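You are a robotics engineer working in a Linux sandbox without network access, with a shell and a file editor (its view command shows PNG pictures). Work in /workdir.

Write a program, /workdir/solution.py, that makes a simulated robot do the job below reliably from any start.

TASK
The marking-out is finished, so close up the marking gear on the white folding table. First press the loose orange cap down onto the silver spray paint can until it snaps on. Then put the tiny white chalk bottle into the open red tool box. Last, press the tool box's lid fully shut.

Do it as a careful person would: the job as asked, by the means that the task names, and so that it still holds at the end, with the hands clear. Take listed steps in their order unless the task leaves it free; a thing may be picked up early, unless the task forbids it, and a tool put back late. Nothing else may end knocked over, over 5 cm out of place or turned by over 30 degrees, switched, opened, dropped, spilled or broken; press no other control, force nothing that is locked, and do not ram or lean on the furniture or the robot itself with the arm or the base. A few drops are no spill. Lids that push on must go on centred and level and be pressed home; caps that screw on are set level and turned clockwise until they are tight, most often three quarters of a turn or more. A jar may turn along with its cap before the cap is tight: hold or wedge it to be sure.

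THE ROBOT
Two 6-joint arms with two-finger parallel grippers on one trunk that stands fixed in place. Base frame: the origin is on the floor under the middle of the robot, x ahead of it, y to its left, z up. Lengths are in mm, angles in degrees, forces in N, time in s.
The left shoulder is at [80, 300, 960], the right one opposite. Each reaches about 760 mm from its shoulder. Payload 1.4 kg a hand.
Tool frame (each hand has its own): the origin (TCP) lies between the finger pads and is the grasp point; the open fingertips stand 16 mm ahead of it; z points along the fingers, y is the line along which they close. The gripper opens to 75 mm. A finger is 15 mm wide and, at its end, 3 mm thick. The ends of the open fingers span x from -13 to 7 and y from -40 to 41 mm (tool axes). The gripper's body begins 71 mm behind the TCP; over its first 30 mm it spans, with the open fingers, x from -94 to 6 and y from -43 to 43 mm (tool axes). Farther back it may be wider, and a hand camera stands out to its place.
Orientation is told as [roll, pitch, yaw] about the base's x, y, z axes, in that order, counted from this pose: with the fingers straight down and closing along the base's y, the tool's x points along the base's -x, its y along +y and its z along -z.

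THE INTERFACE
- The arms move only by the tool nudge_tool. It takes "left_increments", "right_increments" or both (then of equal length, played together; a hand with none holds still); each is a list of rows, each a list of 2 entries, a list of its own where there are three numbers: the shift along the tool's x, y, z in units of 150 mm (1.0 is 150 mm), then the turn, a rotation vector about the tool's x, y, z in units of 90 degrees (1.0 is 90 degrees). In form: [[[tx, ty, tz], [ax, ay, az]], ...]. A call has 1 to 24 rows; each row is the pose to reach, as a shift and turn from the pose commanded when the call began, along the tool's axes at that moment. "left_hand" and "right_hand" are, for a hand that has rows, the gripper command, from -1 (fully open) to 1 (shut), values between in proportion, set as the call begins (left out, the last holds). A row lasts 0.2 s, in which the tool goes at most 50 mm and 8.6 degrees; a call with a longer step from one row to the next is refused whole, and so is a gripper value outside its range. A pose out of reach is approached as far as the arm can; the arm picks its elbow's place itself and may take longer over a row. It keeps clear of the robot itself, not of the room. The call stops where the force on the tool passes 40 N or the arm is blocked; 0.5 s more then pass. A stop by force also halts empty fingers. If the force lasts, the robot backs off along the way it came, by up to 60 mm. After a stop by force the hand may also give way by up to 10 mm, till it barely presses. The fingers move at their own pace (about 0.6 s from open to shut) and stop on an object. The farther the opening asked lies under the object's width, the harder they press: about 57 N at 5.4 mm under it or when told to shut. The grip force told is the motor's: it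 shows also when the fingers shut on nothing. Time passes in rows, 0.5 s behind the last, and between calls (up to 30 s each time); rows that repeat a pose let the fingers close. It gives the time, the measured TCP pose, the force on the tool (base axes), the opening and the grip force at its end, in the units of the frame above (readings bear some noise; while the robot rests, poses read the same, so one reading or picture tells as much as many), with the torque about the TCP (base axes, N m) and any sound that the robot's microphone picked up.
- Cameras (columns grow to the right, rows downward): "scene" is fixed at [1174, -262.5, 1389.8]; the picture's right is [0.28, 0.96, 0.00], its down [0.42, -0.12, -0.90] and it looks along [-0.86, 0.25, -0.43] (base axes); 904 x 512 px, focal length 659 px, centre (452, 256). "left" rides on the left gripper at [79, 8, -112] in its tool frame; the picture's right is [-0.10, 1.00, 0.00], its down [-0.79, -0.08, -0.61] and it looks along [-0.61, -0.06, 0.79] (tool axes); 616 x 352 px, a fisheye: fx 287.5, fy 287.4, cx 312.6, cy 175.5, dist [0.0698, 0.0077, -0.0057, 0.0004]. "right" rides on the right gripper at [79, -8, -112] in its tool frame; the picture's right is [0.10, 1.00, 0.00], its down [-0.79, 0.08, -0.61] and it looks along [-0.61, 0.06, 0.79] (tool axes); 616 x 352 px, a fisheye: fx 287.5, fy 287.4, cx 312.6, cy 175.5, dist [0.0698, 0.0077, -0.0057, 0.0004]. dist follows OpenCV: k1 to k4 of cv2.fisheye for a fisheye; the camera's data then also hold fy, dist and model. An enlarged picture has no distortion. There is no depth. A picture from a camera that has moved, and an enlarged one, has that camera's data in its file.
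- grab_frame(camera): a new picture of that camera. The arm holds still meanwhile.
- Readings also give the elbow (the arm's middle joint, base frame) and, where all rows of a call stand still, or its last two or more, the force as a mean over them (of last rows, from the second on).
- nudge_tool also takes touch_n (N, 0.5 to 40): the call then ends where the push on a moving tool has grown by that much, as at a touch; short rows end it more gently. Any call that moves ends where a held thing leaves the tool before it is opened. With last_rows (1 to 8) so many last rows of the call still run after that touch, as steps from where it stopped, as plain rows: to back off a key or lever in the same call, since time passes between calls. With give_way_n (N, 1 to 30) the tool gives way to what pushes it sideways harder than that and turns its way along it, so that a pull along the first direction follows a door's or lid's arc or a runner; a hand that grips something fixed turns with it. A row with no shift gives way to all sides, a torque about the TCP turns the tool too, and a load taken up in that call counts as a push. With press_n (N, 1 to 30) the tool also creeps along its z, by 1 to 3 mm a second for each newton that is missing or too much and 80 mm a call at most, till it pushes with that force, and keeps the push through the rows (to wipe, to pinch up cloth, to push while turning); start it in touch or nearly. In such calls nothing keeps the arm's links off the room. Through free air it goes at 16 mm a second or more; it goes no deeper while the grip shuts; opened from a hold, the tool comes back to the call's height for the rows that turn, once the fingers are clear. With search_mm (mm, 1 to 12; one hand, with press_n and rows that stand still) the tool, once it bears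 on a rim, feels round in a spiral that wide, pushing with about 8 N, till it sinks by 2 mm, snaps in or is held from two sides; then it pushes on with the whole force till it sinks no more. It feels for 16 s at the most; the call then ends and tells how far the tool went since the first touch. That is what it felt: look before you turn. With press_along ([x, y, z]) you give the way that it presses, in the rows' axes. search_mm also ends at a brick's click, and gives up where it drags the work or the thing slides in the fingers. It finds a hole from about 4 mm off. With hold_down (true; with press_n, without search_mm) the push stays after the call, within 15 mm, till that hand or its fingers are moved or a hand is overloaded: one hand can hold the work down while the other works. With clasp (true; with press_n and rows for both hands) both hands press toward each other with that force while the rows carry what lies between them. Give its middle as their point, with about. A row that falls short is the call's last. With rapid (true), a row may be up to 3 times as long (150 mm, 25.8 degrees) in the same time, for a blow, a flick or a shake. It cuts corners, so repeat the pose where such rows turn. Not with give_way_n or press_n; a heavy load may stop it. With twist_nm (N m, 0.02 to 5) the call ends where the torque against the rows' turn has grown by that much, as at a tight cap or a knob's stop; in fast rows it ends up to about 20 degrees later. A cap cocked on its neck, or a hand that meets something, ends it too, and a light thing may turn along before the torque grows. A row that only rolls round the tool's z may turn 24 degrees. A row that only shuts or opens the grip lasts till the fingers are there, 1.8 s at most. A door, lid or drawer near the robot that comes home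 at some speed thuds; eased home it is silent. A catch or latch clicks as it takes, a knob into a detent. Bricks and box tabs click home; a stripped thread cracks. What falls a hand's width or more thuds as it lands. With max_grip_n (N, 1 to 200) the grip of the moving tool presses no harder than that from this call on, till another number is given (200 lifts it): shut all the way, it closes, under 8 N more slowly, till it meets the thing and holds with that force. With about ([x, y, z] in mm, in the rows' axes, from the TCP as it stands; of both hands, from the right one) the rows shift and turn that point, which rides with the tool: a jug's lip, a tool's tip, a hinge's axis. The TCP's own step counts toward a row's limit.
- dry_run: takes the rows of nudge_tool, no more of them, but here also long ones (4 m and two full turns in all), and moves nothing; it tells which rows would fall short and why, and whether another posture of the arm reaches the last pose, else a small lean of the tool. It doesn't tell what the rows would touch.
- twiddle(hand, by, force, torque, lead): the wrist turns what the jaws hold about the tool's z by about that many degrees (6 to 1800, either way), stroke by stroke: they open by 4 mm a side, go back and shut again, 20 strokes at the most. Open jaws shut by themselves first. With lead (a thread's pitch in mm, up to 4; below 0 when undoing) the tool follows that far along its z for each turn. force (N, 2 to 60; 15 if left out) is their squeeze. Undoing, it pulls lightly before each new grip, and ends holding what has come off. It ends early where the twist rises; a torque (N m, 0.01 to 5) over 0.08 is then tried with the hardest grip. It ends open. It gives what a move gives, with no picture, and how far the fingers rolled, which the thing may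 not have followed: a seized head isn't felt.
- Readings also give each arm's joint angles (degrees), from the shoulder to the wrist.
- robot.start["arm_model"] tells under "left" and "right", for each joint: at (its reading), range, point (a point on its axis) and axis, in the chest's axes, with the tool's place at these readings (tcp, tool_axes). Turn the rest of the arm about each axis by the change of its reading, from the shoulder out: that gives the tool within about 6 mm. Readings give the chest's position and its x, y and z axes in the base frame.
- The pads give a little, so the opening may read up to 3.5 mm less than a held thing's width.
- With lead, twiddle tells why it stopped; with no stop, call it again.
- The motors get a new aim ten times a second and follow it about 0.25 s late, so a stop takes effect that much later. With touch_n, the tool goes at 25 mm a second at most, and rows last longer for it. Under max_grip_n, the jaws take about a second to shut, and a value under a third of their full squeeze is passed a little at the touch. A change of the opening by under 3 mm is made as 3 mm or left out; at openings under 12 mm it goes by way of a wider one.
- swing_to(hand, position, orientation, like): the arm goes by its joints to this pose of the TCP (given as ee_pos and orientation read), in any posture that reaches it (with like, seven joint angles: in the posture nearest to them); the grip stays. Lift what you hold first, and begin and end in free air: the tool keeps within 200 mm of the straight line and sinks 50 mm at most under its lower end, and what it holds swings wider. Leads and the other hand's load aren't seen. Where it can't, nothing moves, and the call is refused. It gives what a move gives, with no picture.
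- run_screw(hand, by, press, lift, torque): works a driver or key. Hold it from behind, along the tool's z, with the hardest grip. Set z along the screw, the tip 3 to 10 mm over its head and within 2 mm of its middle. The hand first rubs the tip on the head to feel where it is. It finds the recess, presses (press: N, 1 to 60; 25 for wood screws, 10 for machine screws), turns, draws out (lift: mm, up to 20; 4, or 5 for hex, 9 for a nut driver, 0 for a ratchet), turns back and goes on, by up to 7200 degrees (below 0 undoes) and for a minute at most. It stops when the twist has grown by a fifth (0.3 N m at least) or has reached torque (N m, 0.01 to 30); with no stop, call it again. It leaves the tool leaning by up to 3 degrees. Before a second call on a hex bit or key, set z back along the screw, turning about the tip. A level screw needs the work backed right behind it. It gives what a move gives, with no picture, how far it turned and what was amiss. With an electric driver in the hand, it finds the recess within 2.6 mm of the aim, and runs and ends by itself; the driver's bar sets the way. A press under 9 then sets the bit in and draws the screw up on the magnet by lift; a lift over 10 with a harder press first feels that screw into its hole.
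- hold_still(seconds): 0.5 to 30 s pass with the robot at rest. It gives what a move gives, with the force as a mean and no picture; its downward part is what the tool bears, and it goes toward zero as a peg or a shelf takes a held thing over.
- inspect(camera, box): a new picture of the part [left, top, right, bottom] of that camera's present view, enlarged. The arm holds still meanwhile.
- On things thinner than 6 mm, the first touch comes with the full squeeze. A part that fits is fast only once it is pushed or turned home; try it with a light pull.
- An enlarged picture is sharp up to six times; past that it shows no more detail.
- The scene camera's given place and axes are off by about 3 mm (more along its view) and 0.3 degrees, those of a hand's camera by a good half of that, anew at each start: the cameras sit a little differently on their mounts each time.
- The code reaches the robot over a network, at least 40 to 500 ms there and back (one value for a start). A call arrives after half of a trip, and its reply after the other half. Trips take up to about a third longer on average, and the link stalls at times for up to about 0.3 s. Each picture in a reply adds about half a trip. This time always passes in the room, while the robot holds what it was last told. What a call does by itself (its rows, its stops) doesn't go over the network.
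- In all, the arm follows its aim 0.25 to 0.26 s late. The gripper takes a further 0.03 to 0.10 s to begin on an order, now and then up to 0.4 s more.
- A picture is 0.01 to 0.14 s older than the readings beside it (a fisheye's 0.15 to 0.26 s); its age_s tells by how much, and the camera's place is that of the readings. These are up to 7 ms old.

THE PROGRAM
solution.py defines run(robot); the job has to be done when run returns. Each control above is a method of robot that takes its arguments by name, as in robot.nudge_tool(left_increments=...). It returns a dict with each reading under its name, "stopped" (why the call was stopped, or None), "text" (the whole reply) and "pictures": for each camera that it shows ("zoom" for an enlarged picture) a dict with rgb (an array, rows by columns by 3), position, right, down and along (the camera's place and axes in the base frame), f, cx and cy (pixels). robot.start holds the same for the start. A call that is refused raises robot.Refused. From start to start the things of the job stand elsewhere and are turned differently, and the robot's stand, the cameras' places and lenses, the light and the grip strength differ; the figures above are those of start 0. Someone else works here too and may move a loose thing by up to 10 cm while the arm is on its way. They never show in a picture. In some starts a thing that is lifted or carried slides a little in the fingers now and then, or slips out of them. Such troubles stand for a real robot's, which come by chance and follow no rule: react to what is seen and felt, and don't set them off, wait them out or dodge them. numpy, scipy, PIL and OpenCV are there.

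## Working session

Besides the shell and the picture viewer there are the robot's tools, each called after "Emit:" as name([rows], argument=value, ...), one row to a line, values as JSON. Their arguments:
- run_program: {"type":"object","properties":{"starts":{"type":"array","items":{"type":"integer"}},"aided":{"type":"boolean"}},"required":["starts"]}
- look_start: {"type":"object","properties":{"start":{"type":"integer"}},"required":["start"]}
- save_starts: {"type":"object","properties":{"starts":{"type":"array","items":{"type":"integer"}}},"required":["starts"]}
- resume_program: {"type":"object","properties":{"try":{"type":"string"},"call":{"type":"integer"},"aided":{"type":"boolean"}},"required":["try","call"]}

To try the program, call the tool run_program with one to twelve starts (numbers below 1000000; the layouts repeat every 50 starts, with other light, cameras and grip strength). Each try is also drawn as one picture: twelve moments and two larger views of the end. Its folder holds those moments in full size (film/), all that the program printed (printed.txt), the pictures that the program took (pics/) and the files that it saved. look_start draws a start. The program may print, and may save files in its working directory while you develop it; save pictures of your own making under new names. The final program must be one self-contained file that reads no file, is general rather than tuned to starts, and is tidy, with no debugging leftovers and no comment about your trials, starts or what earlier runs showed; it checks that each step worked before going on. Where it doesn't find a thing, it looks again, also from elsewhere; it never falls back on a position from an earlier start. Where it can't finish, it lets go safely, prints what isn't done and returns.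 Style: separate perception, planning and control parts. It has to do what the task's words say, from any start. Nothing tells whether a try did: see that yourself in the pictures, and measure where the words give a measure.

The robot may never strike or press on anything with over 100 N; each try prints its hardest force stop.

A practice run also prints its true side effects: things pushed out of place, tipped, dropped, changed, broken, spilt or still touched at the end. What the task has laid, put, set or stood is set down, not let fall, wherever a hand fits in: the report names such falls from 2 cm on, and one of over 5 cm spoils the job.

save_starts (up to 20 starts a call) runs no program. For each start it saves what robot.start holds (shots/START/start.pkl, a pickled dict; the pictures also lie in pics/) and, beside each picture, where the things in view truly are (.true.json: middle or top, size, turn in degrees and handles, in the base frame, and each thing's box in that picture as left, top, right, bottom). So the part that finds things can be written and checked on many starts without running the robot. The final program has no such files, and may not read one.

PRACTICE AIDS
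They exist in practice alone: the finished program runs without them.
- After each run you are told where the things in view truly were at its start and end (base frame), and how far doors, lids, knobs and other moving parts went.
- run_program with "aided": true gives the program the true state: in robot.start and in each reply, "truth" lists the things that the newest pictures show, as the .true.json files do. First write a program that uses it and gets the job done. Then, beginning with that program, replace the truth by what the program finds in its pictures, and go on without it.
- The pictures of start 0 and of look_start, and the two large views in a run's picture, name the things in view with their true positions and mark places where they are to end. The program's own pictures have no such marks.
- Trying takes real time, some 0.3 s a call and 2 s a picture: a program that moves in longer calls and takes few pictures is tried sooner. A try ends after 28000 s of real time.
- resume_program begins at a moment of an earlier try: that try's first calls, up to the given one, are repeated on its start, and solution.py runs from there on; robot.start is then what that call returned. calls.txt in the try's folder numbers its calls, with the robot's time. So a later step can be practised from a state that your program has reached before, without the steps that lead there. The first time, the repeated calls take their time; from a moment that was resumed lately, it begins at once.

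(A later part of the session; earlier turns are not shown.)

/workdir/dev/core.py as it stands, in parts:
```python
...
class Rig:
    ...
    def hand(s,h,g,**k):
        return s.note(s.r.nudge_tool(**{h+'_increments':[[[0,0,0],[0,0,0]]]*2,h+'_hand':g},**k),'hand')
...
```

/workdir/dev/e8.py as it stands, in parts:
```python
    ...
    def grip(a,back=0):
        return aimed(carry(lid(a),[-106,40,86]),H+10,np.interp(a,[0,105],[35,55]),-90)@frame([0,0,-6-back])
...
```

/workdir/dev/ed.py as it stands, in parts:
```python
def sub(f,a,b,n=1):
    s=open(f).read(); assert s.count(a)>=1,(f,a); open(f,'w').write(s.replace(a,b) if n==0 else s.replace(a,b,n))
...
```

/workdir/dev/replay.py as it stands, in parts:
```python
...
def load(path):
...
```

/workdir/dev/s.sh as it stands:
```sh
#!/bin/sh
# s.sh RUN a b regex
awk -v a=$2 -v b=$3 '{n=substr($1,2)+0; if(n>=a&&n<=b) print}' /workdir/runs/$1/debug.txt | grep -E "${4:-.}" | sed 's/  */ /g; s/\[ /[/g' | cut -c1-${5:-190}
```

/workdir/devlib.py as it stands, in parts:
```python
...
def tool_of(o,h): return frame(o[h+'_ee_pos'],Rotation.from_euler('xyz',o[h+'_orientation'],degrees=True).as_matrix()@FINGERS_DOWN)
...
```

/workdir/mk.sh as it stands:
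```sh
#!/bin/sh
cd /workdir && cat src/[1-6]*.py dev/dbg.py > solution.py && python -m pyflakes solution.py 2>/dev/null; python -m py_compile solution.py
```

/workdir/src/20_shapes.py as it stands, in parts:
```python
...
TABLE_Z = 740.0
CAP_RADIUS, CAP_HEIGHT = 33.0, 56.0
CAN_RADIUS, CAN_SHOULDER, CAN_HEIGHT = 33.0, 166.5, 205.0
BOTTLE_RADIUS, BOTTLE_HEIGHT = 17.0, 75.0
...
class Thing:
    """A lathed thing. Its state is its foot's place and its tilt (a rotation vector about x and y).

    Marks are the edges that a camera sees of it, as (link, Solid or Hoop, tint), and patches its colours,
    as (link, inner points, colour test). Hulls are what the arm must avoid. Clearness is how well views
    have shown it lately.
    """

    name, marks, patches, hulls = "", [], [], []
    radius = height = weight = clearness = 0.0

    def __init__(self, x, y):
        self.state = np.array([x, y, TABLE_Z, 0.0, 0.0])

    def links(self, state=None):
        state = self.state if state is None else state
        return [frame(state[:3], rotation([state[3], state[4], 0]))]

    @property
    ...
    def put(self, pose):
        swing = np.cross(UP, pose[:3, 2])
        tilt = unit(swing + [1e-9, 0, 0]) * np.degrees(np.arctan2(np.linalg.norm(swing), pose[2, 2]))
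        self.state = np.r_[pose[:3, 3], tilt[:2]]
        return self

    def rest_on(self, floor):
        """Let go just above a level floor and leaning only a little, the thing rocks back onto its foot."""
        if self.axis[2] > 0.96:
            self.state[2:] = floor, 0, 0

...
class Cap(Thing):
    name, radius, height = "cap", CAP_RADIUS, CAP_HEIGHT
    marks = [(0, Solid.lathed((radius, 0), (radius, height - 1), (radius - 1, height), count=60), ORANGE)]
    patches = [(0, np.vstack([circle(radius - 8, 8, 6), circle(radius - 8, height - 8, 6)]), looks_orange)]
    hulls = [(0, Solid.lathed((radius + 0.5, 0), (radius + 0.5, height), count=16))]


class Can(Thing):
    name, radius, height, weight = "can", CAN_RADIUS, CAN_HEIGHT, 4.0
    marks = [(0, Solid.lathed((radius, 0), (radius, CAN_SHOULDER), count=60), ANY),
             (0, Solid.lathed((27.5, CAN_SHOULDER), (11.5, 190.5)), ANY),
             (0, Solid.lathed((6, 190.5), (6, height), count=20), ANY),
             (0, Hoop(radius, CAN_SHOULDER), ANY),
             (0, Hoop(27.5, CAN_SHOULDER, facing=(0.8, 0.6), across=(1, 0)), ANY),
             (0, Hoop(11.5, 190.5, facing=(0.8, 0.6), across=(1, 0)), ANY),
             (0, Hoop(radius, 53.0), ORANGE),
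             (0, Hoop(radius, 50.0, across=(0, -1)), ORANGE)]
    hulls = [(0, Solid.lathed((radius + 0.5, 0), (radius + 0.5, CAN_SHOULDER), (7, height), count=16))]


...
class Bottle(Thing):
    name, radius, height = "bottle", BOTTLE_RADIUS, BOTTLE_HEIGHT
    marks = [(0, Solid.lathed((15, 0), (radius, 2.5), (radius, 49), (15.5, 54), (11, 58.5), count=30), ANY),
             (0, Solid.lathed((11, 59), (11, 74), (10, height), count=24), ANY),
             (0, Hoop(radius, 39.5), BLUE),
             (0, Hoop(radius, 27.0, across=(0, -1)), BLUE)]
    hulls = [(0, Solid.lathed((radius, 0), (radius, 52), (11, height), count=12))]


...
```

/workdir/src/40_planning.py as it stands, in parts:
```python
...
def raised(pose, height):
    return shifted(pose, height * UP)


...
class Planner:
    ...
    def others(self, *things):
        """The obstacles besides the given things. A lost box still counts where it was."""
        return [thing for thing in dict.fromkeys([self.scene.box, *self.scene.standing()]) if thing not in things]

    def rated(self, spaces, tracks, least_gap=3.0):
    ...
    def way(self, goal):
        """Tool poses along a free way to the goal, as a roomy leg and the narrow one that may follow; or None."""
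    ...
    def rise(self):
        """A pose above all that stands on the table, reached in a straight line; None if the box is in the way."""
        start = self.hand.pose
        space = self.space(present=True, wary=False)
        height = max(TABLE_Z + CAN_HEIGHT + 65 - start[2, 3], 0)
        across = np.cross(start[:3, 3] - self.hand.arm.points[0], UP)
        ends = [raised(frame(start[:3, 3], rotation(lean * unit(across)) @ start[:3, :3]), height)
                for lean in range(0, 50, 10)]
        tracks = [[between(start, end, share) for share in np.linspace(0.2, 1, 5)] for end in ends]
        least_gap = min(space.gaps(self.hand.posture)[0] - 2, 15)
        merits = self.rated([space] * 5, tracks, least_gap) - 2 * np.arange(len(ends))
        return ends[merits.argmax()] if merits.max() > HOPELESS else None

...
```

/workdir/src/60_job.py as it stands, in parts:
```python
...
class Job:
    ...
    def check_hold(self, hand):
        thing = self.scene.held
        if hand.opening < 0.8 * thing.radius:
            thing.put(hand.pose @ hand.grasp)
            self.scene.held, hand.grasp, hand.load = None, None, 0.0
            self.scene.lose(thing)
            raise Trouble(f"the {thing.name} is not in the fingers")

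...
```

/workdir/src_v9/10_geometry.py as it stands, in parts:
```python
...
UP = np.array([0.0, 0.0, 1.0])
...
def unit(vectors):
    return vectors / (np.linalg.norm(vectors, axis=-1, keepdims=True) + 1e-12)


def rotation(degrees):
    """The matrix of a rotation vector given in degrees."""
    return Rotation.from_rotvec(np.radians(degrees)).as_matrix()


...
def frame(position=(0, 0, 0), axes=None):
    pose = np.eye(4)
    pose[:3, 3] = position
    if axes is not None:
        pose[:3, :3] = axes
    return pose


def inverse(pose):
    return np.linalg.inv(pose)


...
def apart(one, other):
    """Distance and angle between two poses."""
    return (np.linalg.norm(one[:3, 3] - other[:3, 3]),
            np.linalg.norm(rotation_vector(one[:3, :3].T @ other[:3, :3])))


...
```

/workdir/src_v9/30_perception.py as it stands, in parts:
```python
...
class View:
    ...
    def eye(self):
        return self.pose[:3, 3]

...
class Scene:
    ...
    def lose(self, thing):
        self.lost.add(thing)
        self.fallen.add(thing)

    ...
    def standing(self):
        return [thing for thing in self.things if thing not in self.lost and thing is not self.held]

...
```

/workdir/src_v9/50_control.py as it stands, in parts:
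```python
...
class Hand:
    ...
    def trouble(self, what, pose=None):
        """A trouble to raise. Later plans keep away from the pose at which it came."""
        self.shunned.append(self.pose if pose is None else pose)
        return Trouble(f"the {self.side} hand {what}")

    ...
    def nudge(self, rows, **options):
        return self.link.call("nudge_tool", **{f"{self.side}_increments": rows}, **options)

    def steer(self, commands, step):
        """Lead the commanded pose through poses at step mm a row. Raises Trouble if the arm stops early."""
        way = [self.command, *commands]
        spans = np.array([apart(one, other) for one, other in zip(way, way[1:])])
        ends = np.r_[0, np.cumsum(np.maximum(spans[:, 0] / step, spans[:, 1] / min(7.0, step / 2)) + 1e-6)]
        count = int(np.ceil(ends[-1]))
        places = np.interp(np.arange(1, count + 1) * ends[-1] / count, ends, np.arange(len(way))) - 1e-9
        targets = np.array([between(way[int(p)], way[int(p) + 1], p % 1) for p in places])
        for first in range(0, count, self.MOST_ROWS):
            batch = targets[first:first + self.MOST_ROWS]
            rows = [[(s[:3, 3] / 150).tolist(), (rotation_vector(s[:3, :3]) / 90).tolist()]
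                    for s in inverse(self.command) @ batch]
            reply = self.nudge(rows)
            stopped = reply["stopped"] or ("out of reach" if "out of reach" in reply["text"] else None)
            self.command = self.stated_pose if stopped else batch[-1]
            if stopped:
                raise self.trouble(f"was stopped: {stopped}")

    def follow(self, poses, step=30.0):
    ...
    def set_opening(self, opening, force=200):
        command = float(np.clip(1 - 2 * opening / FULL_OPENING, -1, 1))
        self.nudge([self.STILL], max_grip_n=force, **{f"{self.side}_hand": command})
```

```bash
cd /workdir; cat > dev/rd.py <<'E'
import pickle,sys,numpy as np
np.set_printoptions(precision=1,suppress=True,linewidth=200)
run,h,a,b=sys.argv[1],sys.argv[2],int(sys.argv[3]),int(sys.argv[4])
st,LOG=pickle.load(open(f'/workdir/runs/{run}/log.pkl','rb'))
T={}
for i,(n,arg,r) in enumerate(LOG,1):
    for t in r.get('truth',[]) or []: T[t['name']]=t
    if a<=i<=b and (n=='nudge_tool' and f'{h}_increments' in arg):
        print(i,r['clock'],arg[f'{h}_increments'][0],r[h+'_ee_pos'],'w',r[h+'_grip_width'],r[h+'_finger_force'],'F',r[h+'_ft_force'],r['stopped'] and r['stopped'][:60],r.get('heard'))
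    elif a<=i<=b and n=='inspect': print(i,'   truth',{k[-6:]:t['centre'] for k,t in T.items() if k in('marking paint can','marking paint cap','chalk bottle')})
E
python dev/rd.py 047_start359 left 21 40; echo; python dev/rd.py 047_start302 right 21 40; grep -l "held thing left" runs/*/printed.txt | wc -l; grep "held thing left" runs/0[2-4]*/printed.txt | cut -c1-110
```

```text
21 67.6 5 [442.0, 17.4, 877.4] w 75.0 0.0 F [-2.7, 2.7, 1.2] None None
22 68.4 1 [445.4, 14.9, 881.3] w 75.0 0.0 F [-3.5, 2.9, 0.3] None None
23 69.1 1 [446.4, 16.1, 879.0] w 75.0 0.1 F [-2.1, 0.9, 0.9] None None
24 69.9 1 [446.0, 15.7, 878.9] w 75.0 0.1 F [0.0, 0.9, 1.0] None None
25 71.1 1 [446.0, 15.9, 878.9] w 65.1 38.6 F [-1.3, 1.6, -0.2] None None
26 74.8 7 [442.1, 16.2, 932.5] w 9.9 39.7 F [-1.9, 3.4, -0.1] stopped in row 7 (left hand): the held thing left the tool;  None
27    truth {'nt can': [422.0, 18.0, 843.0], 'bottle': [397.0, -60.0, 777.0], 'nt cap': [360.0, 100.0, 768.0]}
30 79.2 12 [344.2, 228.0, 993.5] w 9.3 36.9 F [0.6, -0.8, -6.1] None None
31 80.0 1 [345.0, 230.6, 1003.2] w 9.3 36.7 F [1.2, -1.6, -6.1] None None
34    truth {'nt can': [294.0, 293.0, 957.0], 'bottle': [397.0, -60.0, 777.0], 'nt cap': [315.0, 136.0, 768.0]}
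37 114.9 5 [273.9, 139.6, 1002.0] w 9.3 37.0 F [4.8, -1.1, -2.1] None None
38 115.7 1 [269.7, 144.6, 1005.1] w 9.3 37.0 F [-1.4, 0.9, -7.3] None None

21 73.1 5 [345.7, 64.0, 893.1] w 75.0 0.0 F [-1.4, -1.8, 1.8] None None
22 73.8 1 [345.8, 63.0, 886.5] w 75.0 0.1 F [-1.8, -1.4, 3.0] None None
23 74.6 1 [346.3, 64.3, 887.8] w 75.0 0.0 F [-2.6, -3.5, 3.3] None None
24 75.6 1 [347.8, 63.4, 887.7] w 65.0 40.7 F [-1.7, -2.4, 3.9] None None
25 79.4 8 [347.6, 61.3, 945.4] w 8.7 31.9 F [0.2, -1.5, -0.4] stopped in row 8 (right hand): the held thing left the tool; None
26    truth {'nt can': [336.0, 43.0, 843.0], 'bottle': [392.0, -140.0, 777.0], 'nt cap': [260.0, 50.0, 768.0]}
30 85.5 13 [210.9, -115.3, 997.5] w 0.0 0.1 F [-1.1, -1.5, -1.5] stopped in row 13 (right hand): the held thing left the tool None
31    truth {'nt can': [205.0, -89.0, 843.0], 'bottle': [392.0, -140.0, 777.0], 'nt cap': [216.0, 52.0, 768.0]}
34 93.2 1 [210.5, -116.5, 1010.2] w 0.0 0.1 F [-1.0, -2.2, -2.8] None None
37 97.6 5 [199.6, -135.8, 1010.7] w 0.0 0.0 F [-4.6, -2.1, -4.5] None None
38    truth {'nt can': [205.0, -89.0, 842.0], 'bottle': [392.0, -140.0, 777.0], 'nt cap': [216.0, 52.0, 768.0]}
29
runs/021_start1/printed.txt:cap_can: the right hand was stopped: stopped in row 9 (right hand): the held thing
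runs/026_start2/printed.txt:stow_bottle: the left hand was stopped: stopped in row 5 (left hand): the held thi
runs/027_start17/printed.txt:stow_bottle: the right hand was stopped: stopped in row 6 (right hand): the held 
runs/027_start19/printed.txt:stow_bottle: the left hand was stopped: stopped in row 11 (left hand): the held t
runs/029_start20/printed.txt:cap_can: the right hand was stopped: the held thing left the tool
runs/029_start21/printed.txt:cap_can: the right hand was stopped: the held thing left the tool
runs/029_start23/printed.txt:cap_can: the right hand was stopped: the held thing left the tool
runs/029_start24/printed.txt:cap_can: the right hand was stopped: the held thing left the tool
runs/030_start52/printed.txt:shut_lid: the right hand was stopped: stopped in row 13 (right hand): the held th
runs/030_start9/printed.txt:shut_lid: the right hand was stopped: stopped in row 5 (right hand): the held thin
runs/031_start59/printed.txt:shut_lid: the right hand was stopped: stopped in row 4 (right hand): the held thi
runs/032_start3/printed.txt:cap_can: the left hand was stopped: the held thing left the tool
runs/032_start3/printed.txt:stow_bottle: the right hand was stopped: the held thing left the tool
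runs/032_start4/printed.txt:shut_lid: the right hand was stopped: stopped in row 17 (right hand): the held thi
runs/032_start5/printed.txt:cap_can: the right hand was stopped: the held thing left the tool
runs/032_start5/printed.txt:stow_bottle: the right hand was stopped: the held thing left the tool
runs/032_start6/printed.txt:stow_bottle: the right hand was stopped: stopped in row 6 (right hand): the held t
runs/033_start11/printed.txt:stow_bottle: the left hand was stopped: the held thing left the tool
runs/033_start7/printed.txt:stow_bottle: the right hand was stopped: stopped in row 6 (right hand): the held t
runs/033_start8/printed.txt:stow_bottle: the left hand was stopped: the held thing left the tool
runs/034_start11/printed.txt:stow_bottle: the left hand was stopped: the held thing left the tool
runs/034_start28/printed.txt:stow_bottle: the right hand was stopped: the held thing left the tool
runs/034_start29/printed.txt:stow_bottle: the right hand was stopped: the held thing left the tool
runs/034_start8/printed.txt:stow_bottle: the left hand was stopped: the held thing left the tool
runs/034_start8/printed.txt:shut_lid: the left hand was stopped: stopped in row 17 (left hand): the held thing
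runs/038_start34/printed.txt:shut_lid: the right hand was stopped: stopped in row 17 (right hand): the held th
runs/038_start39/printed.txt:shut_lid: the left hand was stopped: stopped in row 17 (left hand): the held thin
runs/046_start259/printed.txt:shut_lid: the right hand was stopped: stopped in row 5 (right hand): the held th
runs/047_start209/printed.txt:shut_lid: the right hand was stopped: stopped in row 5 (right hand): the held th
runs/047_start302/printed.txt:cap_can: the right hand was stopped: stopped in row 8 (right hand): the held thi
runs/047_start302/printed.txt:cap_can: the right hand was stopped: stopped in row 13 (right hand): the held th
runs/047_start309/printed.txt:shut_lid: the right hand was stopped: stopped in row 6 (right hand): the held th
runs/047_start359/printed.txt:cap_can: the left hand was stopped: stopped in row 7 (left hand): the held thing
runs/047_start359/printed.txt:cap_can: the left hand was stopped: stopped in row 2 (left hand): the held thing
```

```bash
cd /workdir; python dev/rd.py 047_start302 left 64 100 | cut -c1-200; python - <<'E'
import pickle
st,LOG=pickle.load(open('/workdir/runs/047_start302/log.pkl','rb'))
for i in (66,72,77,78,84,90,92): print(i,LOG[i-1][2]['text'][:330].replace('\n',' | '), LOG[i-1][2].get('left_joint angles'))
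E
dev/s.sh 047_start302 80 100 'press' 120
```

```text
65 169.6 24 [217.8, -53.5, 1029.4] w 66.4 35.8 F [-2.0, 7.5, -4.6] None None
66 173.7 17 [198.3, -90.2, 1009.0] w 65.7 32.6 F [1.4, 5.3, -2.2] None None
67 174.5 1 [197.9, -90.3, 1004.8] w 65.7 32.3 F [1.1, 3.1, 0.2] None None
68    truth {'nt can': [205.0, -89.0, 842.0], 'bottle': [392.0, -140.0, 777.0], 'nt cap': [203.0, -89.0, 990.0]}
71 178.2 4 [197.5, -89.0, 977.5] w 65.7 32.3 F [0.8, -4.5, 1.0] None None
72 178.9 1 [197.8, -89.4, 973.5] w 65.7 32.3 F [1.0, -4.1, 1.2] None None
73    truth {'nt can': [205.0, -89.0, 842.0], 'bottle': [392.0, -140.0, 777.0], 'nt cap': [203.0, -88.0, 958.0]}
76 182.7 4 [198.3, -89.4, 958.9] w 65.7 32.4 F [0.2, -2.1, -0.3] None None
77 183.5 1 [197.0, -88.8, 954.9] w 65.7 32.2 F [0.5, -2.5, 0.1] None None
78 184.4 1 [196.5, -88.7, 951.4] w 65.7 32.9 F [0.7, -5.8, 0.9] None None
79    truth {'nt can': [205.0, -89.0, 842.0], 'bottle': [392.0, -140.0, 777.0], 'nt cap': [202.0, -87.0, 935.0]}
82 187.7 1 [195.5, -88.2, 950.0] w 65.7 32.6 F [1.3, 7.1, -1.7] None None
83 188.7 2 [196.3, -87.8, 947.8] w 65.7 32.4 F [0.5, 2.8, 2.3] None None
84 189.6 2 [195.9, -87.6, 947.1] w 65.7 32.2 F [1.1, 4.3, 4.3] None None
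85 190.6 2 [195.0, -88.2, 946.3] w 65.7 32.3 F [0.4, -1.1, 8.5] None None
86 191.6 2 [196.0, -87.3, 945.3] w 65.7 32.4 F [0.5, -0.1, 11.5] None None
87 192.4 1 [195.6, -87.6, 944.5] w 65.7 32.5 F [-1.4, 1.5, 14.0] None None
88 193.2 1 [195.6, -87.5, 944.0] w 65.7 32.0 F [-1.4, 1.3, 16.2] None None
89 193.9 1 [195.5, -87.4, 943.9] w 65.7 32.4 F [-2.4, 2.6, 16.3] None None
90 194.7 1 [194.5, -87.8, 944.0] w 65.7 32.2 F [0.1, -3.3, 19.5] None None
91 196.7 6 [194.2, -87.5, 945.2] w 65.5 31.8 F [1.0, 6.1, 6.0] None None
92 197.7 2 [193.6, -85.7, 948.3] w 65.5 31.7 F [0.7, 0.9, 0.9] None None
93 199.2 4 [193.5, -87.3, 943.8] w 65.5 31.8 F [-0.3, 4.3, 14.3] None None
94    truth {'nt can': [205.0, -89.0, 842.0], 'bottle': [392.0, -140.0, 777.0], 'nt cap': [202.0, -86.0, 933.0]}
97 203.0 3 [189.1, -77.1, 952.2] w 65.5 31.7 F [0.4, -1.2, 1.6] None None
98 208.9 24 [273.3, 323.1, 1013.0] w 65.2 31.0 F [3.3, 0.3, 2.1] None None
99 210.4 5 [256.6, 327.2, 997.1] w 65.2 31.7 F [-0.1, -0.7, 2.4] None None
100 211.5 2 [266.0, 317.9, 1005.7] w 65.2 31.0 F [0.1, 0.0, 0.0] None None
66 clock: 173.7 | left_ee_pos: [198.3, -90.2, 1009.0] | left_orientation: [4.4, 22.0, -178.8] | left_ft_force: [1.4, 5.3, -2.2] | left_ft_torque: [-0.09, 0.09, 0.0] | left_grip_width: 65.7 | left_finger_force: 32.6 | left_joint angles: [84.7, 22.6, 0.0, 77.5, 73.5, 111.5, -96.1] | left_elbow: [71.0, 178.9, 1204.0] | right_ee_pos: [261.1, -321.0, 106 [84.7, 22.6, 0.0, 77.5, 73.5, 111.5, -96.1]
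72 clock: 178.9 | left_ee_pos: [197.8, -89.4, 973.5] | left_orientation: [3.6, 22.4, -179.5] | left_ft_force: [1.0, -4.1, 1.2] | left_ft_torque: [0.01, 0.07, 0.0] | left_grip_width: 65.7 | left_finger_force: 32.3 | left_joint angles: [84.9, 22.9, 0.0, 85.3, 66.1, 112.0, -96.4] | left_elbow: [70.8, 178.1, 1202.9] | right_ee_pos: [261.1, -321.0, 1064. [84.9, 22.9, 0.0, 85.3, 66.1, 112.0, -96.4]
77 clock: 183.5 | left_ee_pos: [197.0, -88.8, 954.9] | left_orientation: [4.0, 22.1, -179.3] | left_ft_force: [0.5, -2.5, 0.1] | left_ft_torque: [0.04, -0.03, 0.01] | left_grip_width: 65.7 | left_finger_force: 32.2 | left_joint angles: [84.9, 22.8, 0.0, 89.5, 61.5, 111.6, -96.4] | left_elbow: [70.8, 178.1, 1202.9] | right_ee_pos: [261.1, -321.0, 106 [84.9, 22.8, 0.0, 89.5, 61.5, 111.6, -96.4]
78 clock: 184.4 | left_ee_pos: [196.5, -88.7, 951.4] | left_orientation: [3.9, 22.1, -179.7] | left_ft_force: [0.7, -5.8, 0.9] | left_ft_torque: [0.1, 0.03, -0.04] | left_grip_width: 65.7 | left_finger_force: 32.9 | left_joint angles: [85.0, 22.8, 0.0, 90.4, 60.7, 111.7, -96.7] | left_elbow: [70.8, 178.1, 1202.9] | right_ee_pos: [261.1, -321.0, 1064 [85.0, 22.8, 0.0, 90.4, 60.7, 111.7, -96.7]
84 clock: 189.6 | left_ee_pos: [195.9, -87.6, 947.1] | left_orientation: [3.3, 21.4, -179.8] | left_ft_force: [1.1, 4.3, 4.3] | left_ft_torque: [0.03, -0.2, 0.07] | left_grip_width: 65.7 | left_finger_force: 32.2 | left_joint angles: [84.8, 23.4, 0.0, 90.2, 60.9, 111.0, -96.6] | left_elbow: [71.1, 176.1, 1202.0] | right_ee_pos: [261.1, -321.0, 1064. [84.8, 23.4, 0.0, 90.2, 60.9, 111.0, -96.6]
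90 clock: 194.7 | left_ee_pos: [194.5, -87.8, 944.0] | left_orientation: [3.2, 21.5, 180.0] | left_ft_force: [0.1, -3.3, 19.5] | left_ft_torque: [0.33, -0.02, 0.06] | left_grip_width: 65.7 | left_finger_force: 32.2 | left_joint angles: [85.1, 23.4, 0.0, 91.0, 60.2, 111.1, -96.6] | left_elbow: [71.1, 176.0, 1202.1] | right_ee_pos: [261.1, -320.9, 106 [85.1, 23.4, 0.0, 91.0, 60.2, 111.1, -96.6]
92 clock: 197.7 | left_ee_pos: [193.6, -85.7, 948.3] | left_orientation: [0.8, 18.2, 179.7] | left_ft_force: [0.7, 0.9, 0.9] | left_ft_torque: [-0.2, -0.22, 0.01] | left_grip_width: 65.5 | left_finger_force: 31.7 | left_joint angles: [84.1, 24.8, 0.0, 86.6, 65.7, 108.0, -96.9] | left_elbow: [74.0, 170.1, 1200.1] | right_ee_pos: [261.1, -321.0, 1064. [84.1, 24.8, 0.0, 86.6, 65.7, 108.0, -96.9]
[82 179s] press 2.0 [-1.1 0.6 2.6] 
[83 179s] press 5.0 [-0.3 1. 0.4] 
[84 180s] press 8.0 [-0.7 1.2 -0.3] 
[85 180s] press 11.0 [-1.6 0.6 -1.1] 
[86 180s] press 14.0 [-0.6 1.6 -2.1] 
[87 180s] press 17.0 [-1. 1.2 -2.9] 
[88 180s] press 20.0 [-1. 1.4 -3.4] 
```

```bash
cd /workdir; python - <<'E'
import pickle,numpy as np
st,LOG=pickle.load(open('/workdir/runs/047_start302/log.pkl','rb'))
for i in range(88,98):
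    n,a,r=LOG[i-1]
    if n!='nudge_tool': continue
    t=r['text'].split('\n')
    print(i,a['left_increments'][0],(np.array(a['left_increments'][1])*[[150],[90]]).round(1).tolist(),[x for x in t if ':' not in x or not x.startswith(('left','right','clock','chest'))], r.get('left_joint angles'))
E
cat dev/replay.py
```

```text
88 1 [[-6.7, -3.8, 9.0], [1.6, -2.0, 0.3]] [] [84.7, 24.3, 0.0, 89.3, 62.1, 110.6, -96.8]
89 1 [[-6.5, -3.7, 9.0], [1.6, -2.0, 0.3]] [] [84.7, 24.6, 0.0, 88.9, 62.5, 110.5, -96.6]
90 1 [[1.1, 1.4, 0.4], [-1.8, 1.4, -0.6]] [] [85.1, 23.4, 0.0, 91.0, 60.2, 111.1, -96.6]
91 6 [[11.5, 1.7, -28.2], [-0.0, -0.0, 0.0]] [] [84.1, 24.8, 0.0, 87.3, 64.3, 108.2, -97.0]
92 2 [[9.6, 0.4, -21.5], [-1.5, 3.1, -0.4]] [] [84.1, 24.8, 0.0, 86.6, 65.7, 108.0, -96.9]
93 4 [[-24.6, -6.2, 42.8], [4.2, -7.0, 0.9]] [] [83.6, 25.2, 0.0, 86.6, 65.1, 106.7, -97.1]
97 3 [[18.8, 3.2, -56.5], [-18.2, 5.7, -5.9]] [] [83.6, 14.7, 0.0, 99.7, 52.6, 105.2, -95.2]
"""Replay a logged run offline up to a call; pickles the job there."""
import sys; sys.path.insert(0,'/workdir'); sys.path.insert(0,'/workdir/dev')
import devlib
from devlib import *
class Stop(BaseException): pass
class Rep:
    class Refused(Exception): pass
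    def __init__(s,st,log,n): s.start,s.log,s.i,s.n=st,log,0,n
    def __getattr__(s,name):
        if name.startswith('__') or name in('log','i','n','start'): raise AttributeError(name)
        def f(**a):
            if s.i>=s.n: raise Stop()
            e=s.log[s.i]; s.i+=1; assert e[0]==name,(s.i,e[0],name); return e[2]
        return f
def replay(run,n):
    st,log=pickle.load(open(f'/workdir/runs/{run}/log.pkl','rb')); rb=Rep(st,log,n); devlib.DBG=lambda *a: None
    job=Job(rb); devlib.Job=lambda r: job
    try: devlib.run(rb)
    except Stop: pass
    finally: devlib.Job=Job
    return job
def save(job,path):
    sc=job.scene
    pickle.dump(dict(start=job.link.robot.start,readings={k:v for k,v in job.link.readings.items() if k!='pictures'},
        things=[(type(t).__name__,t.state,t is sc.held) for t in sc.things],homes=sc.homes,held_from=sc.held_from,
        hands=[(h.calibration.errors,h.grasp,h.grip and tuple(h.grip),h.command) for h in job.hands]),open(path,'wb'))
def load(path):
    d=pickle.load(open(path,'rb')); devlib.DBG=lambda *a: None
    job=Job(Rep(d['start'],[],0)); job.link.readings=d['readings']; sc=job.scene
    if any(n=='CappedCan' for n,_,_ in d['things']): sc.join_cap_and_can()
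    for t,(n,s,h) in zip(sc.things,d['things']):
        t.state=s
        if h: sc.held=t
    sc.lost=set(); sc.homes=d['homes']; sc.held_from=d['held_from']
    for h,(e,g,gr,c) in zip(job.hands,d['hands']): h.calibration.errors=e; h.grasp=g; h.grip=gr and Grip(*gr); h.command=c
    return job
if __name__=='__main__':
    save(replay(sys.argv[1],int(sys.argv[2])),f'/tmp/{sys.argv[1]}_{sys.argv[2]}.pkl')
```

```bash
cd /workdir; dev/s.sh 047_start302 79 97 . 160 | grep -v check; cat runs/047_start302/calls.txt | sed -n 80,98p | tr '\n' ';'
```

```text
[81 179s] held cap [207.3 -90. 910.5 0. -0.1] err [5.3 -3. 3.5] 0.83(0.8)
[81 179s] joint cap [204. -87.1 908.5 -0.2 0.5] err [2.2 0. 1.5] 1.00(0.3) 0.82(0.8) 1.04(0.4)
[81 179s] relative err [-0.1 1.1 1. ] true off [-3. 2. 93.]
[82 179s] press 2.0 [-1.1 0.6 2.6] 
[83 179s] press 5.0 [-0.3 1. 0.4] 
[84 180s] press 8.0 [-0.7 1.2 -0.3] 
[85 180s] press 11.0 [-1.6 0.6 -1.1] 
[86 180s] press 14.0 [-0.6 1.6 -2.1] 
[87 180s] press 17.0 [-1. 1.2 -2.9] 
[88 180s] press 20.0 [-1. 1.4 -3.4] 
[96 181s] held cap [211.6 -87.9 907. 0.9 -0.5] err [9.3 -2.3 2. ] 0.88(0.9)
[96 182s] joint cap [203.5 -87.3 906.4 -0.3 1.1] err [2. -1.2 1.4] 0.98(0.3) 0.86(0.7) 1.08(0.4)
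[96 182s] relative err [0.2 0.2 0.9] true off [-3. 3. 91.]
80 184.6 s grab_frame;81 184.7 s grab_frame;82 187.7 s nudge_tool;83 188.7 s nudge_tool;84 189.6 s nudge_tool;85 190.6 s nudge_tool;86 191.6 s nudge_tool;87 192.4 s nudge_tool;88 193.2 s nudge_tool;89 193.9 s nudge_tool;90 194.7 s nudge_tool;91 196.7 s nudge_tool;92 197.7 s nudge_tool;93 199.2 s nudge_tool;94 199.4 s inspect;95 199.5 s grab_frame;96 199.6 s grab_frame;97 203.0 s nudge_tool;98 208.9 s nudge_tool;
```

```bash
cd /workdir; python - <<'E'
import pickle,numpy as np
st,LOG=pickle.load(open('/workdir/runs/047_start302/log.pkl','rb'))
for i in (89,93): print(i,LOG[i-1][2]['text'],LOG[i-1][2]['stopped'],'\n')
for i,(n,a,r) in enumerate(LOG,1):
    if 'reach' in r['text']: print(i,[l for l in r['text'].split('\n') if 'reach' in l])
E
```

```text
89 clock: 193.9
left_ee_pos: [195.5, -87.4, 943.9]
left_orientation: [1.7, 20.8, 179.7]
left_ft_force: [-2.4, 2.6, 16.3]
left_ft_torque: [-0.27, -0.24, -0.12]
left_grip_width: 65.7
left_finger_force: 32.4
left_joint angles: [84.7, 24.6, 0.0, 88.9, 62.5, 110.5, -96.6]
left_elbow: [72.0, 171.0, 1199.8]
left hand out of reach, approached as far as the arm can: row 1 (row 1: the arm would meet the robot's body; short by 10.0 mm and 2.0 degrees)
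right_ee_pos: [261.1, -321.0, 1064.8]
right_orientation: [2.8, -32.6, 12.6]
right_ft_force: [0.5, 0.3, 0.6]
right_ft_torque: [0.0, 0.05, -0.04]
right_grip_width: 0.0
right_finger_force: 0.1
right_joint angles: [-14.8, -29.1, 0.0, 108.7, 72.0, 73.1, -23.9]
right_elbow: [-44.9, -272.1, 1191.2]
left joints allow a turn about the tool's z of: [0.0, -80.0]
chest position: [0.1, -0.0, 960.3]
chest axes: [[1.0, 0.0, 0.0001], [0.0, 1.0, -0.0001], [-0.0001, 0.0001, 1.0]] None 

93 clock: 199.2
left_ee_pos: [193.5, -87.3, 943.8]
left_orientation: [1.2, 17.0, 180.0]
left_ft_force: [-0.3, 4.3, 14.3]
left_ft_torque: [-0.29, -0.15, -0.02]
left_grip_width: 65.5
left_finger_force: 31.8
left_joint angles: [83.6, 25.2, 0.0, 86.6, 65.1, 106.7, -97.1]
left_elbow: [75.1, 169.1, 1199.1]
right_ee_pos: [261.1, -321.0, 1064.8]
right_orientation: [2.8, -32.6, 12.6]
right_ft_force: [0.7, 0.7, 1.3]
right_ft_torque: [0.02, 0.05, -0.04]
right_grip_width: 0.0
right_finger_force: 0.1
right_joint angles: [-14.8, -29.1, 0.0, 108.8, 72.0, 73.1, -23.9]
right_elbow: [-44.9, -272.1, 1191.2]
left joints allow a turn about the tool's z of: [20.0, -220.0]
chest position: [0.1, -0.1, 960.3]
chest axes: [[1.0, 0.0, 0.0001], [0.0, 1.0, 0.0], [-0.0001, 0.0, 1.0]] None 

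89 ["left hand out of reach, approached as far as the arm can: row 1 (row 1: the arm would meet the robot's body; short by 10.0 mm and 2.0 degrees)"]
```

```bash
cd /workdir; cat > dev/oor.py <<'E'
import sys; sys.path.insert(0,'/workdir')
from devlib import *
import re
for f in sorted(glob.glob('/workdir/runs/*/log.pkl')):
    try: st,LOG=pickle.load(open(f,'rb'))
    except Exception as e: continue
    if not any('out of reach' in r.get('text','') for _,_,r in LOG): continue
    if 'left_ee_pos' not in st: continue
    for h in('left','right'):
        cmd={k:tool_of(st,h) for k in('stated','lead','full')}; before=tool_of(st,h); pend=None
        for i,(n,a,r) in enumerate(LOG,1):
            if n!='nudge_tool' or f'{h}_increments' not in a: continue
            t,w=a[f'{h}_increments'][1]; step=frame(np.array(t)*150,rotation(np.array(w)*90)); now=tool_of(r,h)
            if r['stopped']:
                cmd={k:now for k in cmd}
                if pend: print('   (stop)'); pend=None
            elif 'out of reach' in r['text']:
                print(f.split('/')[-2],h,i,a[f'{h}_increments'][0],[l for l in r['text'].split('\n') if 'reach' in l][0][50:230])
                cmd={'stated':now,'lead':now@inverse(before)@cmd['lead'],'full':cmd['full']@step}; pend=[]
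            else:
                cmd={k:c@step for k,c in cmd.items()}
                if pend is not None and a[f'{h}_increments'][0]>=5:
                    pend.append([np.r_[apart(c,now)] for c in cmd.values()])
                    if len(pend)==4: print('    stated/lead/full',np.median(pend,axis=0).ravel()); pend=None
            before=now
E
python dev/oor.py 2>&1 | tail -50 | cut -c1-230
```

```text
012_start3 right 42 7 arm can: row 2 (row 2: joint 4 at its end (1 is at the shoulder); short by 9.0 mm and 0.0 degrees)
012_start3 right 43 2 arm can: row 1 (row 1: joint 4 at its end (1 is at the shoulder); short by 10.0 mm and 1.0 degrees)
012_start3 right 47 3 arm can: row 2 (row 2: joint 4 at its end (1 is at the shoulder); short by 5.0 mm and 0.0 degrees)
012_start3 right 51 4 arm can: row 3 (row 3: joint 4 at its end (1 is at the shoulder); short by 10.0 mm and 1.0 degrees)
    stated/lead/full [ 13.8   3.6  22.7   3.4 100.4   1.8]
018_start1 left 172 2 rm can: row 2 (row 2: the arm would meet the robot's body; short by 7.0 mm and 1.0 degrees)
018_start1 left 173 11 rm can: row 1 (row 1: the arm would meet the robot's body; short by 18.0 mm and 3.0 degrees)
018_start4 right 65 1 arm can: row 1 (row 1: the arm is stretched; short by 8.0 mm and 0.0 degrees)
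    stated/lead/full [ 7.5  1.3  8.8  0.9 11.9  1. ]
019_start1 left 19 5 rm can: row 4 (row 4: the arm would meet the robot's body; short by 5.0 mm and 0.0 degrees)
    stated/lead/full [ 3.8  0.8  2.2  0.8 11.9  0.6]
019_start1 left 38 5 rm can: row 4 (row 4: the arm would meet the robot's body; short by 8.0 mm and 0.0 degrees)
    stated/lead/full [ 3.7  0.6  4.   0.6 26.1  0.6]
019_start1 left 60 5 rm can: row 4 (row 4: the arm would meet the robot's body; short by 7.0 mm and 0.0 degrees)
    stated/lead/full [ 3.9  0.9 10.1  1.2 42.   0.8]
019_start1 left 84 6 rm can: row 5 (row 5: the arm would meet the robot's body; short by 10.0 mm and 0.0 degrees)
    stated/lead/full [ 4.3  0.8 14.4  1.6 56.9  1.1]
019_start1 left 105 5 rm can: row 4 (row 4: the arm would meet the robot's body; short by 5.0 mm and 0.0 degrees)
    stated/lead/full [ 4.4  0.7 16.1  1.5 69.2  1.4]
019_start1 left 129 5 rm can: row 4 (row 4: the arm would meet the robot's body; short by 8.0 mm and 0.0 degrees)
019_start5 right 139 1 arm can: row 1 (row 1: the arm can't take that pose from this posture; short by 0.0 mm and 3.0 degrees)
    stated/lead/full [17.2  0.6 13.9  3.5 14.   3.7]
021_start1 left 20 5 rm can: row 4 (row 4: the arm would meet the robot's body; short by 7.0 mm and 0.0 degrees)
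    stated/lead/full [ 3.8  1.1  2.8  0.7 12.6  0.5]
021_start1 left 180 10 rm can: row 10 (row 10: joint 5 at its end (1 is at the shoulder); short by 3.0 mm and 3.0 degrees)
    stated/lead/full [ 4.   0.8 11.3  1.4 11.8  3.9]
021_start11 left 90 6 rm can: row 2 (row 2: the arm would meet the other arm; short by 20.0 mm and 7.0 degrees)
021_start11 left 91 5 rm can: row 1 (row 1: the arm would meet the other arm; short by 18.0 mm and 7.0 degrees)
021_start11 left 92 5 rm can: row 1 (row 1: the arm would meet the other arm; short by 16.0 mm and 7.0 degrees)
021_start11 right 89 24 arm can: row 15 (row 15: the arm would meet the other arm; short by 7.0 mm and 1.0 degrees)
022_start7 right 91 3 arm can: row 2 (row 2: the arm is stretched; short by 7.0 mm and 4.0 degrees)
022_start7 right 110 5 arm can: row 2 (row 2: the arm is stretched; short by 8.0 mm and 3.0 degrees)
    stated/lead/full [ 6.   0.9  6.5  1.8 52.1 16.8]
028_start20 right 37 3 arm can: row 1 (row 1: the arm can't take that pose from this posture; short by 7.0 mm and 0.0 degrees)
    stated/lead/full [ 5.3  0.6  5.5  0.8 39.5  0.6]
028_start23 left 164 24 rm can: row 1 (row 1: joint 4 at its end (1 is at the shoulder); short by 9.0 mm and 0.0 degrees)
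046_start202 left 180 4 rm can: row 2 (row 2: the arm would meet the robot's body; short by 9.0 mm and 2.0 degrees)
046_start252 left 143 4 rm can: row 3 (row 3: the arm would meet the robot's body; short by 9.0 mm and 3.0 degrees)
046_start252 left 147 9 rm can: row 1 (row 1: the arm would meet the robot's body; short by 3.0 mm and 0.0 degrees)
046_start252 left 167 7 rm can: row 6 (row 6: the arm would meet the robot's body; short by 7.0 mm and 1.0 degrees)
    stated/lead/full [  8.4   1.2   8.9   1.7 129.6   7.2]
047_start302 left 89 1 rm can: row 1 (row 1: the arm would meet the robot's body; short by 10.0 mm and 2.0 degrees)
    stated/lead/full [25.9 14.5  5.4  0.8 13.   2.9]
```

```bash
cd /workdir; cp -r src src_v10; python - <<'E'
import sys; sys.path.insert(0,'dev')
from ed import *
sub(S,'''    as (link, inner points, colour test). Hulls are what the arm must avoid. Clearness is how well views
    have shown it lately.
''','''    as (link, inner points, colour test). Hulls are what the arm must avoid. Clearness is how well views
    have shown it lately. Fingers that are closer together than its least hold do not carry it safely.
''')
sub(S,"    radius = height = weight = clearness = 0.0\n","    radius = height = weight = least_hold = clearness = 0.0\n")
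sub(S,'''    name, radius, height = "cap", CAP_RADIUS, CAP_HEIGHT\n''','''    name, radius, height, least_hold = "cap", CAP_RADIUS, CAP_HEIGHT, 26.0\n''')
sub(S,'''    name, radius, height, weight = "can", CAN_RADIUS, CAN_HEIGHT, 4.0\n''','''    name, radius, height, weight, least_hold = "can", CAN_RADIUS, CAN_HEIGHT, 4.0, 58.0\n''')
sub(S,'''    name, radius, height = "bottle", BOTTLE_RADIUS, BOTTLE_HEIGHT\n''','''    name, radius, height, least_hold = "bottle", BOTTLE_RADIUS, BOTTLE_HEIGHT, 13.5\n''')
sub(J,'''        thing = self.scene.held
        if hand.opening < 0.8 * thing.radius:
            thing.put(hand.pose @ hand.grasp)
            self.scene.held, hand.grasp, hand.load = None, None, 0.0
            self.scene.lose(thing)
''','''        """Make sure that the hand has its thing. Else let go of whatever tip of it the fingers have caught."""
        thing = self.scene.held
        if hand.opening < thing.least_hold:
            thing.put(hand.pose @ hand.grasp).rest_on(TABLE_Z)
            self.scene.held, hand.grasp, hand.load = None, None, 0.0
            self.scene.lose(thing)
            if hand.opening > 3:
                hand.set_opening(hand.grip.opening)
''')
sub(L,'''        """The obstacles besides the given things. A lost box still counts where it was."""
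        return [thing for thing in dict.fromkeys([self.scene.box, *self.scene.standing()]) if thing not in things]
''','''        """The obstacles besides the given things. What has been lost still counts where it was."""
        scene = self.scene
        known = {scene.box, *scene.standing(), *scene.lost & scene.fallen}
        return [thing for thing in scene.things if thing in known and thing not in things]
''')
sub(L,'''        """A pose above all that stands on the table, reached in a straight line; None if the box is in the way."""
''','''        """A pose above all that stands on the table, reached in a straight line: upward, or else drawing back too.

        None if the box is in the way.
        """
''')
sub(L,'''        ends = [raised(frame(start[:3, 3], rotation(lean * unit(across)) @ start[:3, :3]), height)
                for lean in range(0, 50, 10)]
''','''        options = list(itertools.product((0, 50, 100), range(0, 50, 10)))
        ends = [frame(start[:3, 3] - back * start[:3, 2] * [1, 1, 0] + height * UP,
                      rotation(lean * unit(across)) @ start[:3, :3]) for back, lean in options]
''')
sub(L,"least_gap) - 2 * np.arange(len(ends))","least_gap) - [back + 0.2 * lean for back, lean in options]")
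sub(C,'''            reply = self.nudge(rows)
            stopped = reply["stopped"] or ("out of reach" if "out of reach" in reply["text"] else None)
            self.command = self.stated_pose if stopped else batch[-1]
            if stopped:
                raise self.trouble(f"was stopped: {stopped}")
''','''            lead = inverse(self.stated_pose) @ self.command
            reply = self.nudge(rows)
            if reply["stopped"]:
                self.command = self.stated_pose
                raise self.trouble(f"was stopped: {reply['stopped']}")
            if "out of reach" in reply["text"]:
                # The command ends where the hand is; if the hand bears a load, it stays as far ahead as it was.
                self.command = self.stated_pose @ (lead if np.linalg.norm(lead[:3, 3]) > 18 else np.eye(4))
                raise self.trouble("cannot reach its aim")
            self.command = batch[-1]
''')
E
grep -n "def rise" -A20 src/40_planning.py; cat dev/mkinj.sh; cat dev/inj.py 2>/dev/null | head -90
```

```text
398:    def rise(self):
399-        """A pose above all that stands on the table, reached in a straight line: upward, or else drawing back too.
400-
401-        None if the box is in the way.
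402-        """
403-        start = self.hand.pose
404-        space = self.space(present=True, wary=False)
405-        height = max(TABLE_Z + CAN_HEIGHT + 65 - start[2, 3], 0)
406-        across = np.cross(start[:3, 3] - self.hand.arm.points[0], UP)
407-        options = list(itertools.product((0, 50, 100), range(0, 50, 10)))
408-        ends = [frame(start[:3, 3] - back * start[:3, 2] * [1, 1, 0] + height * UP,
409-                      rotation(lean * unit(across)) @ start[:3, :3]) for back, lean in options]
410-        tracks = [[between(start, end, share) for share in np.linspace(0.2, 1, 5)] for end in ends]
411-        least_gap = min(space.gaps(self.hand.posture)[0] - 2, 15)
412-        merits = self.rated([space] * 5, tracks, least_gap) - [back + 0.2 * lean for back, lean in options]
413-        return ends[merits.argmax()] if merits.max() > HOPELESS else None
414-
415-    def lift(self):
416-        """The pose in which the hand has a gripped thing off the table: straight up, or drawn back from an overhang."""
417-        start, backs = self.hand.pose, np.arange(0, 40, 12)
418-        ends = np.array([raised(backed(start, back), LIFT - back / 4 + back * start[2, 2]) for back in backs])
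#!/bin/sh
cd /workdir && (cat src/[1-6]*.py dev/dbg.py dev/inject.py; echo "def faults(rng): return $1") > solution.py && python -m py_compile solution.py
```

```bash
cd /workdir; ./mk.sh; cat dev/inject.py
```

```text
# ---- fault injection (development only) ----
_RNG=[None]; _PLAN=[]
_follow=Hand.follow; _travel=Job.travel
def _travel_with_faults(self,hand,goal):
    rng=_RNG[0]; sc=self.scene
    key=('slip',sc.held.name) if hand.grasp is not None else ('move',getattr(self,'target',None))
    if _PLAN and _PLAN[0][:2]==key:
        fault=_PLAN.pop(0)
        if key[0]=='slip':
            way=np.concatenate(self.planners[hand].way(goal)); n=max(1,int(round(len(way)*fault[2])))
            hand.follow(way[:n]) if n<3 or n>=len(way) else hand.follow(way[:n-1])
            nxt=[way[min(n+k,len(way)-1)] for k in (0,1)]
            cs=[between(hand.command,c,min(1,45*(k+1)/max(apart(hand.command,c)[0],1)/2,8*(k+1)/max(apart(hand.command,c)[1],1)/2)) for k,c in enumerate(hand.commands(nxt,0*UP))]
            rows=[[(s[:3,3]/150).tolist(),(rotation_vector(s[:3,:3])/90).tolist()] for s in inverse(hand.command)@np.array(cs)]
            hand.nudge(rows,**{hand.side+'_hand':float(np.clip(1-2*(hand.opening+9)/75,-1,1))}); hand.command=hand.stated_pose
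            hand.set_opening(0,15); print('INJECTED slip of',key[1],'at',hand.pose[:3,3].round(),'call',len(LOG))
            raise hand.trouble('was stopped: the held thing left the tool')
        _travel(self,hand,goal)
        return
    _travel(self,hand,goal)
Job.travel=_travel_with_faults
_pick=Job.pick_up
def _pick_up(self,thing,goals):
    if _PLAN and _PLAN[0][:2]==('move',thing.name):
        f=_PLAN.pop(0); t=[t for t in self.scene.things if t.name==f[2]][0]; old=t.state.copy()
        for _ in range(50):
            t.state=old.copy(); a=_RNG[0].uniform(0,2*np.pi); t.state[:2]+=f[3]*np.array([np.cos(a),np.sin(a)])
            if t is self.scene.box or free_room(t,[o for o in self.scene.standing() if o is not t])>10: break
        print('INJECTED belief shift of',t.name,(t.state-old)[:2].round(),'call',len(LOG))
    return _pick(self,thing,goals)
Job.pick_up=_pick_up
_run0=_run
def _run(robot):
    k=int(abs(robot.start['left_ee_pos'][0]*10+robot.start['right_ee_pos'][1]*70)); _RNG[0]=np.random.default_rng(k)
    _PLAN.extend(faults(_RNG[0])); print('faults',_PLAN)
    _run0(robot)
_lower=Job.lower
def _lower_off(self,hand,pose,support,relative,hover):
    if _PLAN and _PLAN[0][0]=='off' and self.scene.held is self.scene.cap:
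        f=_PLAN.pop(0); a=_RNG[0].uniform(0,2*np.pi); relative=shifted(relative,[f[1]*np.cos(a),f[1]*np.sin(a),0]); print('INJECTED offset',relative[:2,3].round(1),'call',len(LOG))
    return _lower(self,hand,pose,support,relative,hover)
Job.lower=_lower_off
_draw=Job.draw_lid
def _draw_logged(self,hand,poses):
    n=len(LOG)
    if _PLAN and _PLAN[0][0]=='lid':
        _PLAN.pop(0)
        def once(p,step):
            del hand.follow; hand.follow(p,step); hand.set_opening(hand.opening+6); hand.set_opening(0,2.5); hand.command=hand.stated_pose
            raise hand.trouble('was stopped: injected')
        hand.follow=once
        _draw(self,hand,poses); print('INJECTED lid slide; went on at',self.scene.box.angle); return
    _draw(self,hand,poses)
    if any(l[2].get('stopped') for l in LOG[n:]): print('lid slid; went on at',self.scene.box.angle)
Job.draw_lid=_draw_logged
```

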